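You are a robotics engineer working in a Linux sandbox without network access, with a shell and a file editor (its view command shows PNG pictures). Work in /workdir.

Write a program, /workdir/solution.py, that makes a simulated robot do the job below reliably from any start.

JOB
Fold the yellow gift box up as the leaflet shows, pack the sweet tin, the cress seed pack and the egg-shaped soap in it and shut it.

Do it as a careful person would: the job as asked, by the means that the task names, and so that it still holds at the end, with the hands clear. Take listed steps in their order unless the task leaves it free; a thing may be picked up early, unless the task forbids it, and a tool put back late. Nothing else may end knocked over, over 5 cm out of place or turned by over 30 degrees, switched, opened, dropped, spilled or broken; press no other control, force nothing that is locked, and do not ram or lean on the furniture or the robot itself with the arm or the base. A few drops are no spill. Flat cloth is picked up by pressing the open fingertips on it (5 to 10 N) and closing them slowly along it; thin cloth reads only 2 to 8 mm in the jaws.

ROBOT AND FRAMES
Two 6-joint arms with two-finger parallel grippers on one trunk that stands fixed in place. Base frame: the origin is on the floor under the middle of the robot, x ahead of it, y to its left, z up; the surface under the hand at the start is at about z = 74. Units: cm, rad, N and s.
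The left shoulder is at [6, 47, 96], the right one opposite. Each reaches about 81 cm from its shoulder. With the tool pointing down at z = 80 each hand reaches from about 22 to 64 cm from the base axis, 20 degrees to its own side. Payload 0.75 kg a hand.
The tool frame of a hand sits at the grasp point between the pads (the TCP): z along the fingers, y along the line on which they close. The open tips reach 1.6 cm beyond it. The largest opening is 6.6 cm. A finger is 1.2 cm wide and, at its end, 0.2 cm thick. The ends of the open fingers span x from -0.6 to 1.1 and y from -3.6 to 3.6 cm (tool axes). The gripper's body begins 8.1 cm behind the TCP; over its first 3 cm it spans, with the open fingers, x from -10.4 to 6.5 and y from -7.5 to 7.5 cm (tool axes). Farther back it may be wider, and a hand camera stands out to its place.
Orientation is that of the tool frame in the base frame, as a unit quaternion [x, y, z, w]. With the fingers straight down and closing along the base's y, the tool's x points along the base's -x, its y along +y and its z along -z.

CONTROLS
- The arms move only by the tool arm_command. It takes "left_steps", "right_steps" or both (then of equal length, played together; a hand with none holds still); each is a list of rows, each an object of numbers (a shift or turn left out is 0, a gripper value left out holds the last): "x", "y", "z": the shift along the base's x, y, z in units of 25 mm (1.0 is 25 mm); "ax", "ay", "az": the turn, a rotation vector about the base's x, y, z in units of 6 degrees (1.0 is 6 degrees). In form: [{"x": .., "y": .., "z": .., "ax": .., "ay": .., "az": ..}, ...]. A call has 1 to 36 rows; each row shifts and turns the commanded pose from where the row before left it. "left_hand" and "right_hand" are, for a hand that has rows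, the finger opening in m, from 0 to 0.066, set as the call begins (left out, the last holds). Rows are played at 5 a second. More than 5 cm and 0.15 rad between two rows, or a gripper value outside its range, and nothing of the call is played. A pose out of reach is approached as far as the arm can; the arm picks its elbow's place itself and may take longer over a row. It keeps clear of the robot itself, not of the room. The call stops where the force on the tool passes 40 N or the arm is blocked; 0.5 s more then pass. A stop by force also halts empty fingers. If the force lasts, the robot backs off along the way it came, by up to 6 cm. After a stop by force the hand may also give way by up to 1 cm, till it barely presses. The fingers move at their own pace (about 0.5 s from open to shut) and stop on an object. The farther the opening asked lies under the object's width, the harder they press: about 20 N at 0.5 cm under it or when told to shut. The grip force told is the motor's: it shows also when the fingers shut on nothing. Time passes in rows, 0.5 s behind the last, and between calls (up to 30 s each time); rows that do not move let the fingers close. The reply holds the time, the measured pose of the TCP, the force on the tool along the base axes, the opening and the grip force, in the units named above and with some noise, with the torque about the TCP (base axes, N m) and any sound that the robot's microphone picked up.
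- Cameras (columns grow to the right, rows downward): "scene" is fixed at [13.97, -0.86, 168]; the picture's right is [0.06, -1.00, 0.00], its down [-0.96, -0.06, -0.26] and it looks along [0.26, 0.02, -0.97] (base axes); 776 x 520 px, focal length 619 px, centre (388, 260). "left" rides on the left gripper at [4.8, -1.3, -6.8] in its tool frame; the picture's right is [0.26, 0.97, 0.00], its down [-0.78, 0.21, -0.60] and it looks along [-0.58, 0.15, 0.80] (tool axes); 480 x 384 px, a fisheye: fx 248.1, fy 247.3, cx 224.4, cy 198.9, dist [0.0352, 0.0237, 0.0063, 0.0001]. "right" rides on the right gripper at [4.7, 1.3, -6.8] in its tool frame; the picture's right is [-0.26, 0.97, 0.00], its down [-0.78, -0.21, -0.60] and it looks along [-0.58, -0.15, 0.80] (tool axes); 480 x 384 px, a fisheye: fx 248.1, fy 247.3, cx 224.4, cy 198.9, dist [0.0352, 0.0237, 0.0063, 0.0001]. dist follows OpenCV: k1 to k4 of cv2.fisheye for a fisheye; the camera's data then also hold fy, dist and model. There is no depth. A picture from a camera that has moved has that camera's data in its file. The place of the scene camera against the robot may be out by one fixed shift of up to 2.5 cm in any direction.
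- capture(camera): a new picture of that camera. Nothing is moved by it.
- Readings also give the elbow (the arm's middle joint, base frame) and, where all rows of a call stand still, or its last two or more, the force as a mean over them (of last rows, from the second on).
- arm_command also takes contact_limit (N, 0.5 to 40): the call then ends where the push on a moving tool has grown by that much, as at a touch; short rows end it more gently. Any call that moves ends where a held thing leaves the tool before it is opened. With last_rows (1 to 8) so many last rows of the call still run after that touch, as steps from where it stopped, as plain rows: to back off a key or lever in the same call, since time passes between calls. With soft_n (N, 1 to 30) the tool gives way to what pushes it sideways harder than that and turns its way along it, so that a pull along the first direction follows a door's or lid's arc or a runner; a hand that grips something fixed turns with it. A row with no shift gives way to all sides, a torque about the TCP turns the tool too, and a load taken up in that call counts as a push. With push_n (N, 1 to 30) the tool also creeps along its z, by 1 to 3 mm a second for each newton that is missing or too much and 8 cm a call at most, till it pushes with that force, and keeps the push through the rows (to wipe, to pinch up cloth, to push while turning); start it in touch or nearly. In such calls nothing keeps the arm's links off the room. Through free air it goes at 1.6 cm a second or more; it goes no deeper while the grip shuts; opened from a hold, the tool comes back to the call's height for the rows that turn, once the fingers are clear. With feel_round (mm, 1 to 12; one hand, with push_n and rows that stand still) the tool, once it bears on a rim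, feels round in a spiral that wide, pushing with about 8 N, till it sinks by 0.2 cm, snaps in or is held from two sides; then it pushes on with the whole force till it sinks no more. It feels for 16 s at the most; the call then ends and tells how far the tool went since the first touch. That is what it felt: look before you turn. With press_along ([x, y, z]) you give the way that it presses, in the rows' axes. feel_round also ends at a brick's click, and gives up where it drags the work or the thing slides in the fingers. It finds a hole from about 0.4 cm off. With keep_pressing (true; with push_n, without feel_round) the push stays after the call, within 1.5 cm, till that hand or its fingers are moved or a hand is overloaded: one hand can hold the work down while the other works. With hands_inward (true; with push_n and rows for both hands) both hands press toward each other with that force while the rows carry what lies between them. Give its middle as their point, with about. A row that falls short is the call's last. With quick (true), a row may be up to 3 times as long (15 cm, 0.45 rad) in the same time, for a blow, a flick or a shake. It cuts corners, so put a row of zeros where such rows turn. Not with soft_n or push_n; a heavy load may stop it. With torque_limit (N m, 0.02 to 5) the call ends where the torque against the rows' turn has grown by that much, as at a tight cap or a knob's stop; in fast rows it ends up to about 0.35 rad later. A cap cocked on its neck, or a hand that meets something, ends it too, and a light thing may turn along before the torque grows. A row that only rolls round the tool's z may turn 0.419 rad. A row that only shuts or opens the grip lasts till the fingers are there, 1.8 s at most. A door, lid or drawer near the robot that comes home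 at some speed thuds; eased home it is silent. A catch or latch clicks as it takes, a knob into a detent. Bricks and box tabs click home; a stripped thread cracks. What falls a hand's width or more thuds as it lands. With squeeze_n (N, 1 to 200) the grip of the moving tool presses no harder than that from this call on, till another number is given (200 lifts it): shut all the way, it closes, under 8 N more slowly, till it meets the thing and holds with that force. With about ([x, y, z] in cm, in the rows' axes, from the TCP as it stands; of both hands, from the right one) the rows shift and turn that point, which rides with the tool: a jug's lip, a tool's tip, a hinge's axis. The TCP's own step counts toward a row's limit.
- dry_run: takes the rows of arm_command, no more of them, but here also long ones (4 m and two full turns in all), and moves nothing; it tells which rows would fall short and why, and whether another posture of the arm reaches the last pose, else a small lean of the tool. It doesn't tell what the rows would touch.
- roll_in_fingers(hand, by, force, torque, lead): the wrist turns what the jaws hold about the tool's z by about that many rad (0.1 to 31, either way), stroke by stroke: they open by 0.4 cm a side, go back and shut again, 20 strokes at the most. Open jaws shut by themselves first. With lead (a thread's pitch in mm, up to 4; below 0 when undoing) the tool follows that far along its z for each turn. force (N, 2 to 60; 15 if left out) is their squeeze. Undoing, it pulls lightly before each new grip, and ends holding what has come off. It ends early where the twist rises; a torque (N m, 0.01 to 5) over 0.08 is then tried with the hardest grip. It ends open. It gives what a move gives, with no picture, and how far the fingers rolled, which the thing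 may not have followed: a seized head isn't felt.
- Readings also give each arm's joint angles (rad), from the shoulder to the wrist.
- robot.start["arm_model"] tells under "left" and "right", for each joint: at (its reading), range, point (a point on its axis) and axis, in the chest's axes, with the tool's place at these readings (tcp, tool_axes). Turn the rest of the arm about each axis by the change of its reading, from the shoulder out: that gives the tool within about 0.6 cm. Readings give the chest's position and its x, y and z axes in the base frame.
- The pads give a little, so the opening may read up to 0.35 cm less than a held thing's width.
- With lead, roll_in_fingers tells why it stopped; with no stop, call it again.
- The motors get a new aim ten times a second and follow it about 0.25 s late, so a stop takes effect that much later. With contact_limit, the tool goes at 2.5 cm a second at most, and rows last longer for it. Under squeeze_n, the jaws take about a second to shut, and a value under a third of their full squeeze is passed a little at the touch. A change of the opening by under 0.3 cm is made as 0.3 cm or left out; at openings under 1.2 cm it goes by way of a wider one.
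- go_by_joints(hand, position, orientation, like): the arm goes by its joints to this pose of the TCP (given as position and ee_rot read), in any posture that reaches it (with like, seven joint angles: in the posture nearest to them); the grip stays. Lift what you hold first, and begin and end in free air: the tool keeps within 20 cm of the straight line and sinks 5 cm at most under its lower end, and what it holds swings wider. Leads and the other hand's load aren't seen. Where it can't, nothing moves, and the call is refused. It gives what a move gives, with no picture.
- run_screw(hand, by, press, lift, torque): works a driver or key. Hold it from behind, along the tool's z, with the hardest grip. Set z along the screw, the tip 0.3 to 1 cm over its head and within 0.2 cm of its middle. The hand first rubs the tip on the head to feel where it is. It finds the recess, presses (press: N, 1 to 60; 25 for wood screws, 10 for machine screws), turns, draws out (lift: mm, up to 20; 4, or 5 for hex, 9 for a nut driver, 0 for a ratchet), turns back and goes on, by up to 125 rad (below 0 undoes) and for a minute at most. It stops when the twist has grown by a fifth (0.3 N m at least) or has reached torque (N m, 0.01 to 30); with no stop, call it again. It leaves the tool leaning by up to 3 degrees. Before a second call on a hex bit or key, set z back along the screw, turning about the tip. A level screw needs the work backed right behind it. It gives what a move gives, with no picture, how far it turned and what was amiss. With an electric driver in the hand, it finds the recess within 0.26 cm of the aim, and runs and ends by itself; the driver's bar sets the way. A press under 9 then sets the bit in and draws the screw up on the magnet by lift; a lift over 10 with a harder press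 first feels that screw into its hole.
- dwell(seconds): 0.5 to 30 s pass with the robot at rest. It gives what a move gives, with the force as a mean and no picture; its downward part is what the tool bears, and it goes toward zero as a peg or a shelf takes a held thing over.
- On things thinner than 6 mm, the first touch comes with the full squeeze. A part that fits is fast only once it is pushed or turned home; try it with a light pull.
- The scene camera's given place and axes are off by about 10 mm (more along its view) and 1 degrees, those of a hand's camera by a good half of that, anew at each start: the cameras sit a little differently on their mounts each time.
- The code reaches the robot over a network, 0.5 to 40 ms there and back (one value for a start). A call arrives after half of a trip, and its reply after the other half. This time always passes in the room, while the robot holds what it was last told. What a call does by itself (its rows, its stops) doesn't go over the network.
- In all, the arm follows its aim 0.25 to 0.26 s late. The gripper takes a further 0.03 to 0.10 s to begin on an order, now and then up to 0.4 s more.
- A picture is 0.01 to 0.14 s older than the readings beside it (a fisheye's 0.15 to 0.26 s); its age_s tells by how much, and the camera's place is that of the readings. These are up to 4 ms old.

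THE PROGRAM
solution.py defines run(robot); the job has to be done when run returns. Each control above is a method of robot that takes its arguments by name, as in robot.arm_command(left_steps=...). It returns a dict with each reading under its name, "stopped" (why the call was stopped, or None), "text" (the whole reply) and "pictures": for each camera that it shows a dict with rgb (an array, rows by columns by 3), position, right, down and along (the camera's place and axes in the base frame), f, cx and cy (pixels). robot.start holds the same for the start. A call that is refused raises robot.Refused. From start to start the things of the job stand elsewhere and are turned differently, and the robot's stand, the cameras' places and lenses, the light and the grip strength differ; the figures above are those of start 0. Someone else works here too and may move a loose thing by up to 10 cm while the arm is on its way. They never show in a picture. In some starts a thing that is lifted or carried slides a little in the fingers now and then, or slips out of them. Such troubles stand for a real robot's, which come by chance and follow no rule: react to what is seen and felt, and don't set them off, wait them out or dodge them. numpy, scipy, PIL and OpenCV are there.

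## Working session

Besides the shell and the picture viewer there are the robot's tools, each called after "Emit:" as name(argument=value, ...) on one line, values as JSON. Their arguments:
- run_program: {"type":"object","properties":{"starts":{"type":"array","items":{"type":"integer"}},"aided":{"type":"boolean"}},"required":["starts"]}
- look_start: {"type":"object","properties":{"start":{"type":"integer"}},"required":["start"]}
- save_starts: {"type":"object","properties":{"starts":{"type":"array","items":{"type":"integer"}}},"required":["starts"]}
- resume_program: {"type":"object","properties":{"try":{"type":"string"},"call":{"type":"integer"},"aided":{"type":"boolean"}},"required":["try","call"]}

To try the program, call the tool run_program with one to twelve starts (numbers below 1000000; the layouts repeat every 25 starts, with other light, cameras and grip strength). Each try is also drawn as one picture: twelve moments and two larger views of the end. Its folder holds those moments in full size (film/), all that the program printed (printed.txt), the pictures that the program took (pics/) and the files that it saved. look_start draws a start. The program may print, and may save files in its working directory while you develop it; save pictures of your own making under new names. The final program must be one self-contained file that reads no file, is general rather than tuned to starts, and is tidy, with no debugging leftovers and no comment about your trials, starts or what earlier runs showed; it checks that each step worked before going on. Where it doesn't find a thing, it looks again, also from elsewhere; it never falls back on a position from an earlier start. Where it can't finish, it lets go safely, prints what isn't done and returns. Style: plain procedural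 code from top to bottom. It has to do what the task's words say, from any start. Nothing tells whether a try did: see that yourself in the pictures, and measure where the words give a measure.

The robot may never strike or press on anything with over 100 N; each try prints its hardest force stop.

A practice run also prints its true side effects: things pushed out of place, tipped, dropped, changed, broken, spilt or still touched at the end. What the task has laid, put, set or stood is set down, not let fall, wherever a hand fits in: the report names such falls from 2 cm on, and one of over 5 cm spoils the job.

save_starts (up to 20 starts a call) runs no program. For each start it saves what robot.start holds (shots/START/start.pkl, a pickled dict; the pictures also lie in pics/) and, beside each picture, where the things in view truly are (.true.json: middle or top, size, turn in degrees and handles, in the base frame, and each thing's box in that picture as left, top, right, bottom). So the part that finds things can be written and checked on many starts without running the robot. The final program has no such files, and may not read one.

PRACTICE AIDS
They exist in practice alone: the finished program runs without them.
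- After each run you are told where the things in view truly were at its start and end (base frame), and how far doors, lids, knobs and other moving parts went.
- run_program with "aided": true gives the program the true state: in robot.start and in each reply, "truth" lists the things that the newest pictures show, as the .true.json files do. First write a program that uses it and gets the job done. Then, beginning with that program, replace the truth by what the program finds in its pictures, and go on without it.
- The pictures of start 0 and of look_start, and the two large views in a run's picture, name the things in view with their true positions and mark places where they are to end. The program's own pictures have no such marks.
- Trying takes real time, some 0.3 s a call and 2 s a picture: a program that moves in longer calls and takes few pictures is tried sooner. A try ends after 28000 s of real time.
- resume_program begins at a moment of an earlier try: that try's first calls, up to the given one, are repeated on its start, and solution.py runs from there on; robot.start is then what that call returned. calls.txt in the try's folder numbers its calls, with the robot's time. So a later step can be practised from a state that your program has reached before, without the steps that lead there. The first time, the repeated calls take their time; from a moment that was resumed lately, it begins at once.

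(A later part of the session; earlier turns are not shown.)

View /workdir/pics/a.png

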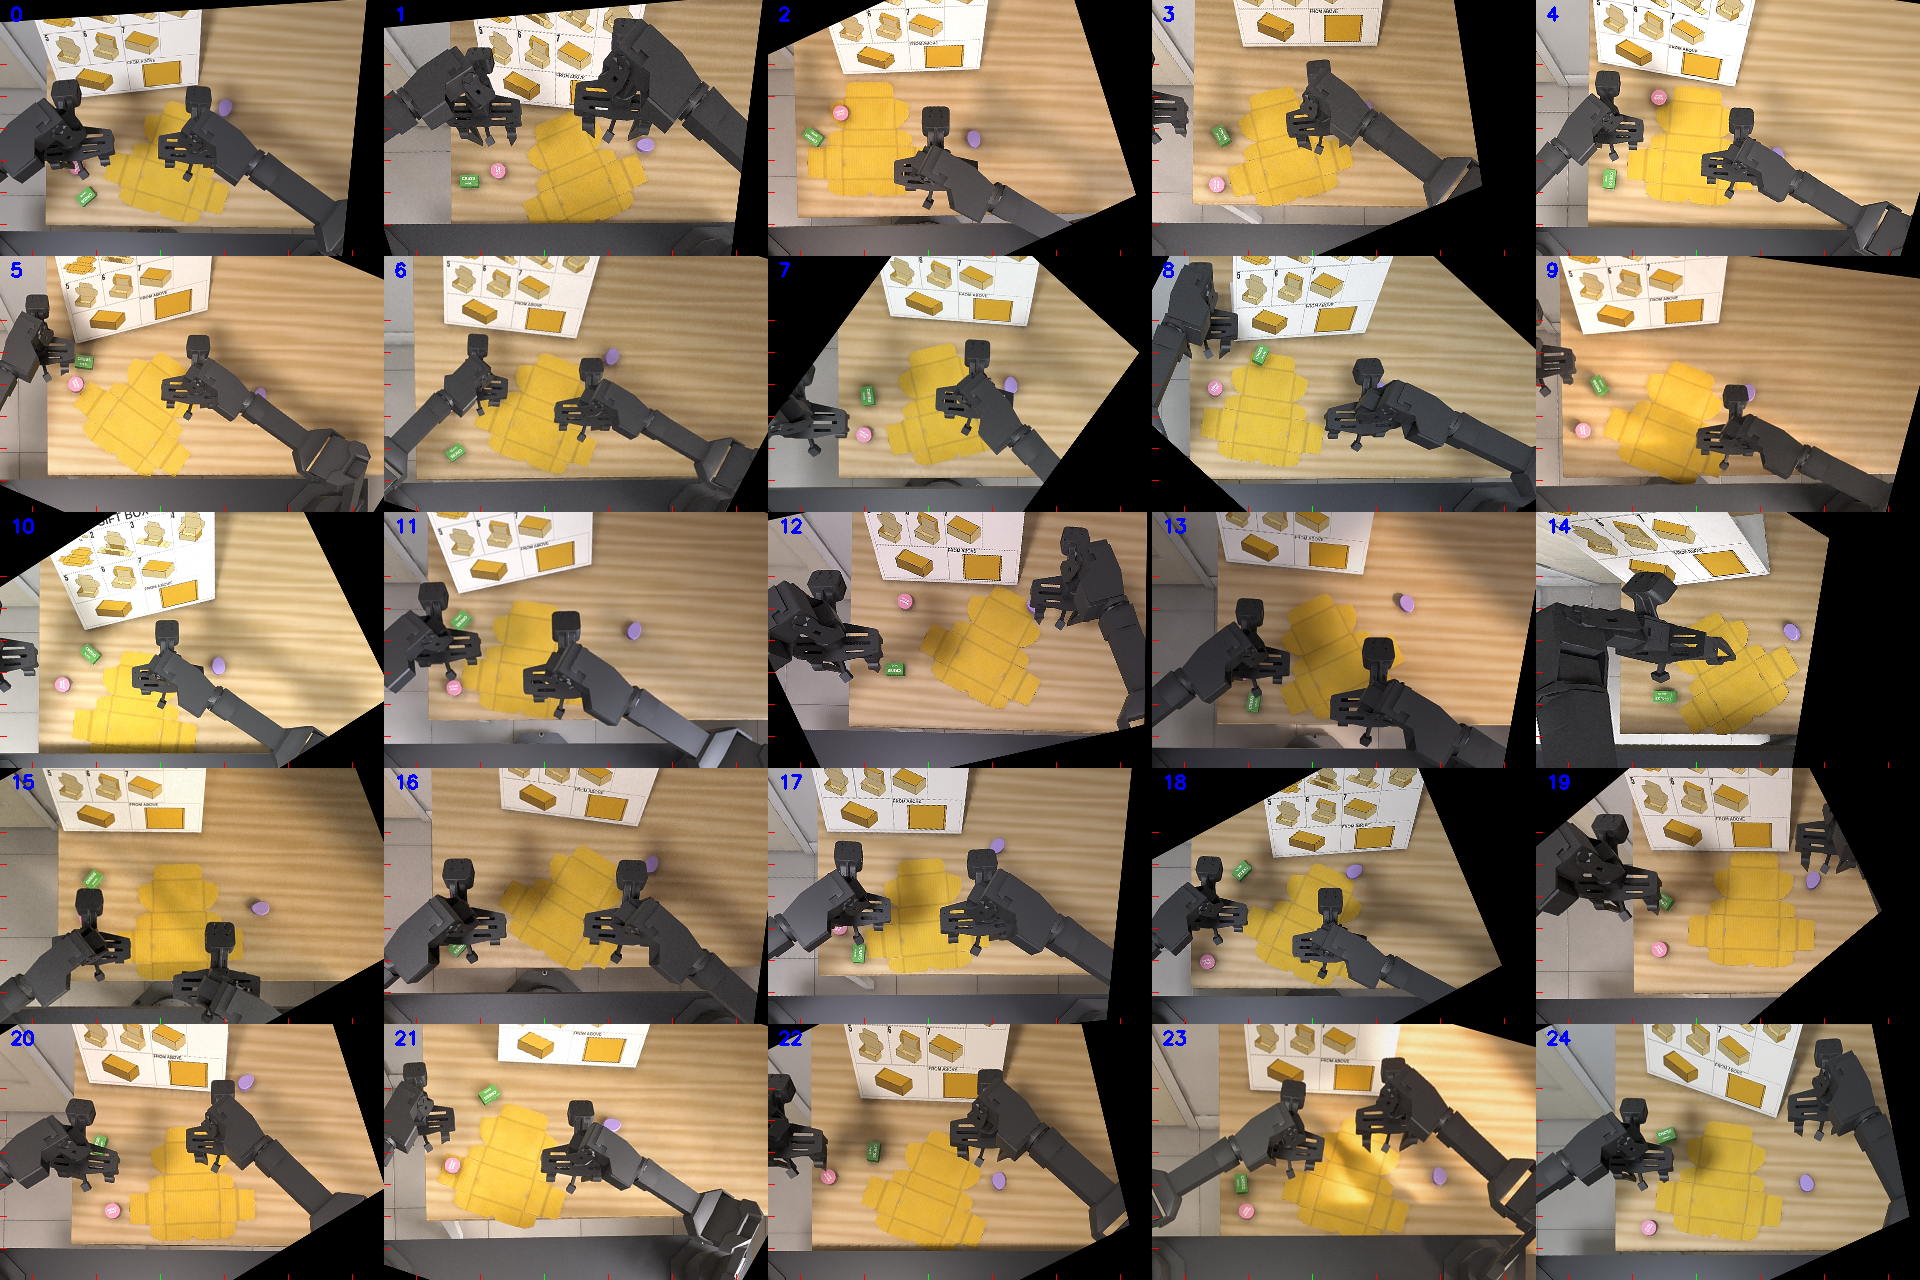

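View /workdir/pics/leaf2.png

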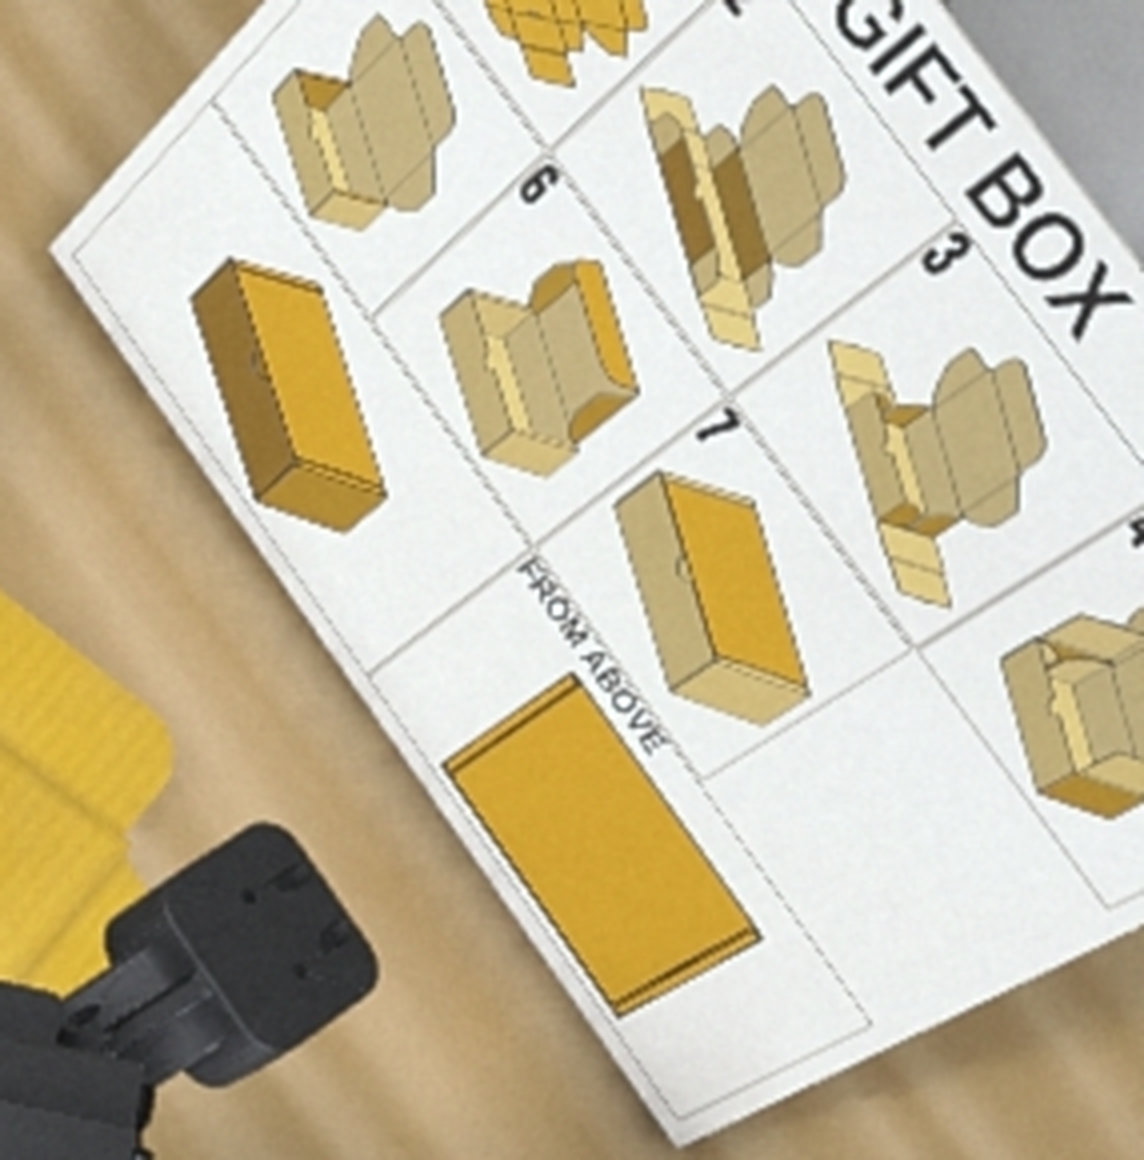

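View /workdir/pics/leaf.png

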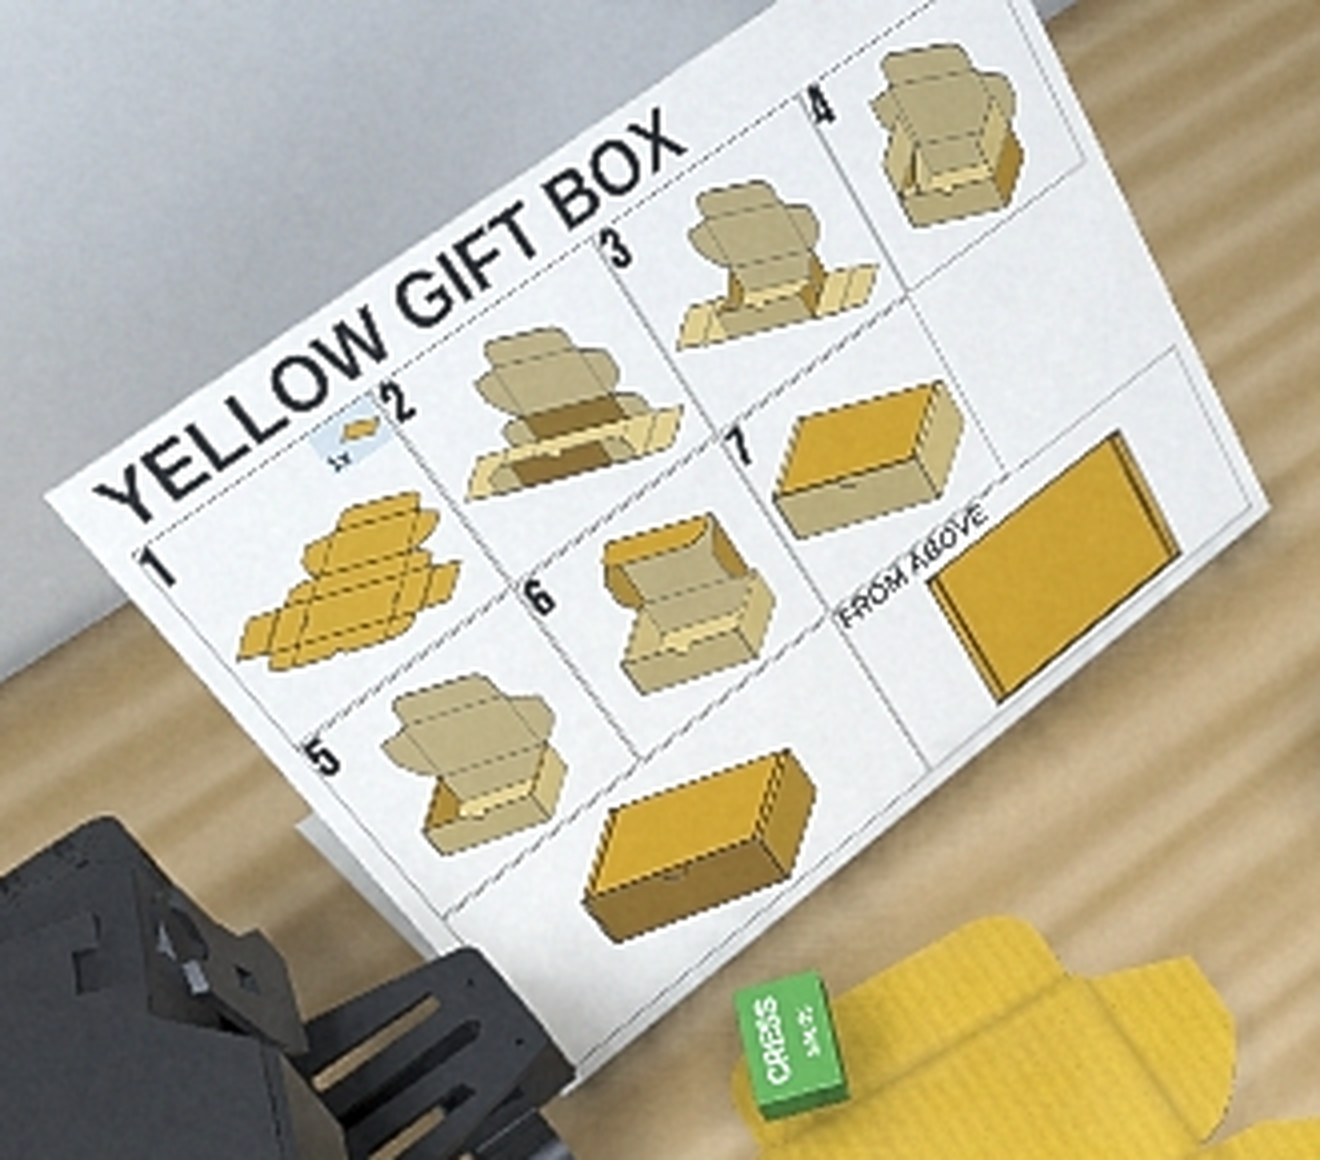

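```bash
cd /workdir && grep -h '>>' runs/*/printed.txt | sed 's/^ *>> [0-9]* //' | sed 's/[0-9][0-9.]*/N/g' | sort | uniq -c | sort -rn | cut -c1-420 | head -30; grep -h -B1 ' pry t' runs/02[0-3]*/printed.txt | cut -c1-170 | head -40; python -c "
import pickle
L=pickle.load(open('runs/034_start17/log.pkl','rb'))
e=[e for e in L if 'pic' in e][0]; print({k:v for k,v in e['pic'].items() if k!='rgb'}); print(e['r'])
for d in ('034','035','041'):
  L=pickle.load(open(f'runs/{d}_start17/log.pkl','rb'))
  for e in L:
    r=pickle.loads(e['state'])['r']
    if 'pic' not in e and (r['stopped'] or 'heard' in r): print(e['n'],{k:v for k,v in r.items() if not k.startswith(('left','right','chest'))})
"
```

```text
      6 ['stopped in row N (right hand): the force on the tool passed its limit at N N (the readings are from after the stop); the commanded pose is now the measured one']
      4 ['left hand out of reach, approached as far as the arm can: row N (row N: the arm would meet the other arm; short by N cm and N rad)']
      3 ['stopped in row N (right hand): the held thing left the tool; the commanded pose is now the measured one']
      3 ['stopped in row N (left hand): the held thing left the tool; the commanded pose is now the measured one']
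      3 ["right hand out of reach, approached as far as the arm can: row N (row N: the arm would meet the robot's body; short by N cm and N rad)"]
      2 ['stops so far: N, the hardest at N N']
      2 ['heard: click']
      2   >> ['right hand out of reach, approached as far as the arm can: row N (row N: joint N at its end (N is at the shoulder); short by N cm and N rad)']
      1 ['the right wrist leant on something, up to N N', 'stopped in row N (right hand): the arm was blocked; the commanded pose is now the measured one']
      1 ['stops so far: N, the hardest at N N', 'stopped in row N (right hand): the force on the tool passed its limit at N N (the readings are from after the stop); the commanded pose is now the measured one']
      1 ["right hand out of reach, approached as far as the arm can: row N (row N: the arm can't take that pose from this posture; short by N cm and N rad)"]
      1   >> ['the left forearm leant on something, up to N N']
      1   >> ["left hand out of reach, approached as far as the arm can: row N (row N: the arm would meet the robot's body; short by N cm and N rad)"]
    d-0.56 w-0.06 o6.59 f0.1 | d0.05 w0.04 o4.58 f1.4 | d2.51 w3.30 o3.59 f0.2 |
19 pry t4 sq2 pre0.6 st0.6 (30.6, -3.1, 74.1, -83.0, 0) rbe=26
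{'position': array([29.26, -6.07, 80.71]), 'right': array([0.1657, 0.9851, 0.0475]), 'down': array([ 0.3462, -0.1033,  0.9325]), 'along': array([ 0.9234, -0.1381, -0.3582]), 'f': 248.1, 'cx': 224.4, 'cy': 198.9, 'fy': 247.3, 'dist': array([0.0352, 0.0237, 0.0063, 0.0001]), 'model': 'fisheye', 'age_s': 0.232}
{'stopped': None, 'time': 156.6, 'left_position': [44.9, 9.88, 79.26], 'left_ee_rot': [0.538, 0.659, -0.336, 0.405], 'left_wrist_force': [0.0, 1.1, 7.5], 'left_ft_torque': [0.07, -0.04, 0.04], 'left_width': 0.08, 'left_finger_force': 32.8, 'left_joint angles': [0.504, 0.754, 0.0, 1.84, 1.93, 0.82, -2.557], 'left_elbow': [27.8, 35.01, 113.8], 'right_position': [37.06, -7.21, 77.68], 'right_ee_rot': [-0.037, 0.96, -0.036, 0.277], 'right_wrist_force': [-5.6, -10.8, 8.6], 'right_ft_torque': [0.65, 0.25, -0.01], 'right_width': 0.63, 'right_finger_force': 32.2, 'right_joint angles': [1.107, 0.698, 0.0, 1.632, -0.806, 0.764, 1.613], 'right_elbow': [16.69, -25.7, 115.21], "right joints allow a turn about the tool's z of": [1.396, -4.538], 'chest position': [-0.02, -0.01, 96.01], 'chest axes': [[1.0, 0.0, 0.0002], [0.0, 1.0, 0.0], [-0.0002, 0.0, 1.0]]}
134 {'stopped': None, 'time': 157.5, 'heard': 'click'}
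217 {'stopped': None, 'time': 221.6, 'heard': 'click'}
325 {'stopped': 'stopped in row 2 (right hand): the held thing left the tool; the commanded pose is now the measured one', 'time': 377.2, 'stopped in row 2 (right hand)': 'the held thing left the tool; the commanded pose is now the measured one'}
343 {'stopped': 'stopped in row 1 (right hand): the held thing left the tool; the commanded pose is now the measured one', 'time': 388.1, 'stopped in row 1 (right hand)': 'the held thing left the tool; the commanded pose is now the measured one'}
```

```bash
cd /workdir && cat > t17.py <<'E'
import pickle,cv2,json,numpy as np
import matplotlib
E
python t17.py; cat > t17.py <<'E'
import pickle,cv2,json,numpy as np
im=np.full((700,900,3),255,np.uint8)
P=lambda a,b:(int(450+a*400),int(500-b*330))
for a in np.arange(-1,1.01,.2): cv2.line(im,P(a,-.6),P(a,1.5),(220,220,220)); cv2.putText(im,f'{a:.1f}',P(a,-.55),0,.4,(0,0,0))
for b in np.arange(-.6,1.5,.2): cv2.line(im,P(-1.1,b),P(1.1,b),(220,220,220)); cv2.putText(im,f'{b:.1f}',P(-1.1,b),0,.4,(0,0,0))
rng=np.random.default_rng(0)
for s in range(25):
    st=pickle.load(open(f'shots/{s}/start.pkl','rb'))
    for c in ('scene','left','right'):
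        a=cv2.GaussianBlur(st['pictures'][c]['rgb'].astype(np.float32),(0,0),.8); L=np.log(a+12); F=np.dstack([L[...,0]-L[...,1],L[...,1]-L[...,2],a])
        pts=[F.reshape(-1,5)[rng.integers(0,a.size//3,1500)]]
        d=json.load(open(f'shots/{s}/pics/000_{c}.true.json'))
        for t in (d if isinstance(d,list) else d['things']):
            if t['name'][0] in 'sce' and 'box' in t:
                l,u,r,b=[max(0,int(v)) for v in t['box']]; X=F[u:b,l:r].reshape(-1,5)
                if len(X): pts.append(X[rng.integers(0,len(X),200)])
        for x in np.concatenate(pts):
            p=P(*x[:2])
            if 0<=p[0]<899 and 0<=p[1]<699: im[p[1]:p[1]+2,p[0]:p[0]+2]=x[2:][::-1]
cv2.imwrite('pics/a.png',im)
E
python t17.py
```

```text
Traceback (most recent call last):
  File "/workdir/t17.py", line 2, in <module>
    import matplotlib
ModuleNotFoundError: No module named 'matplotlib'
```

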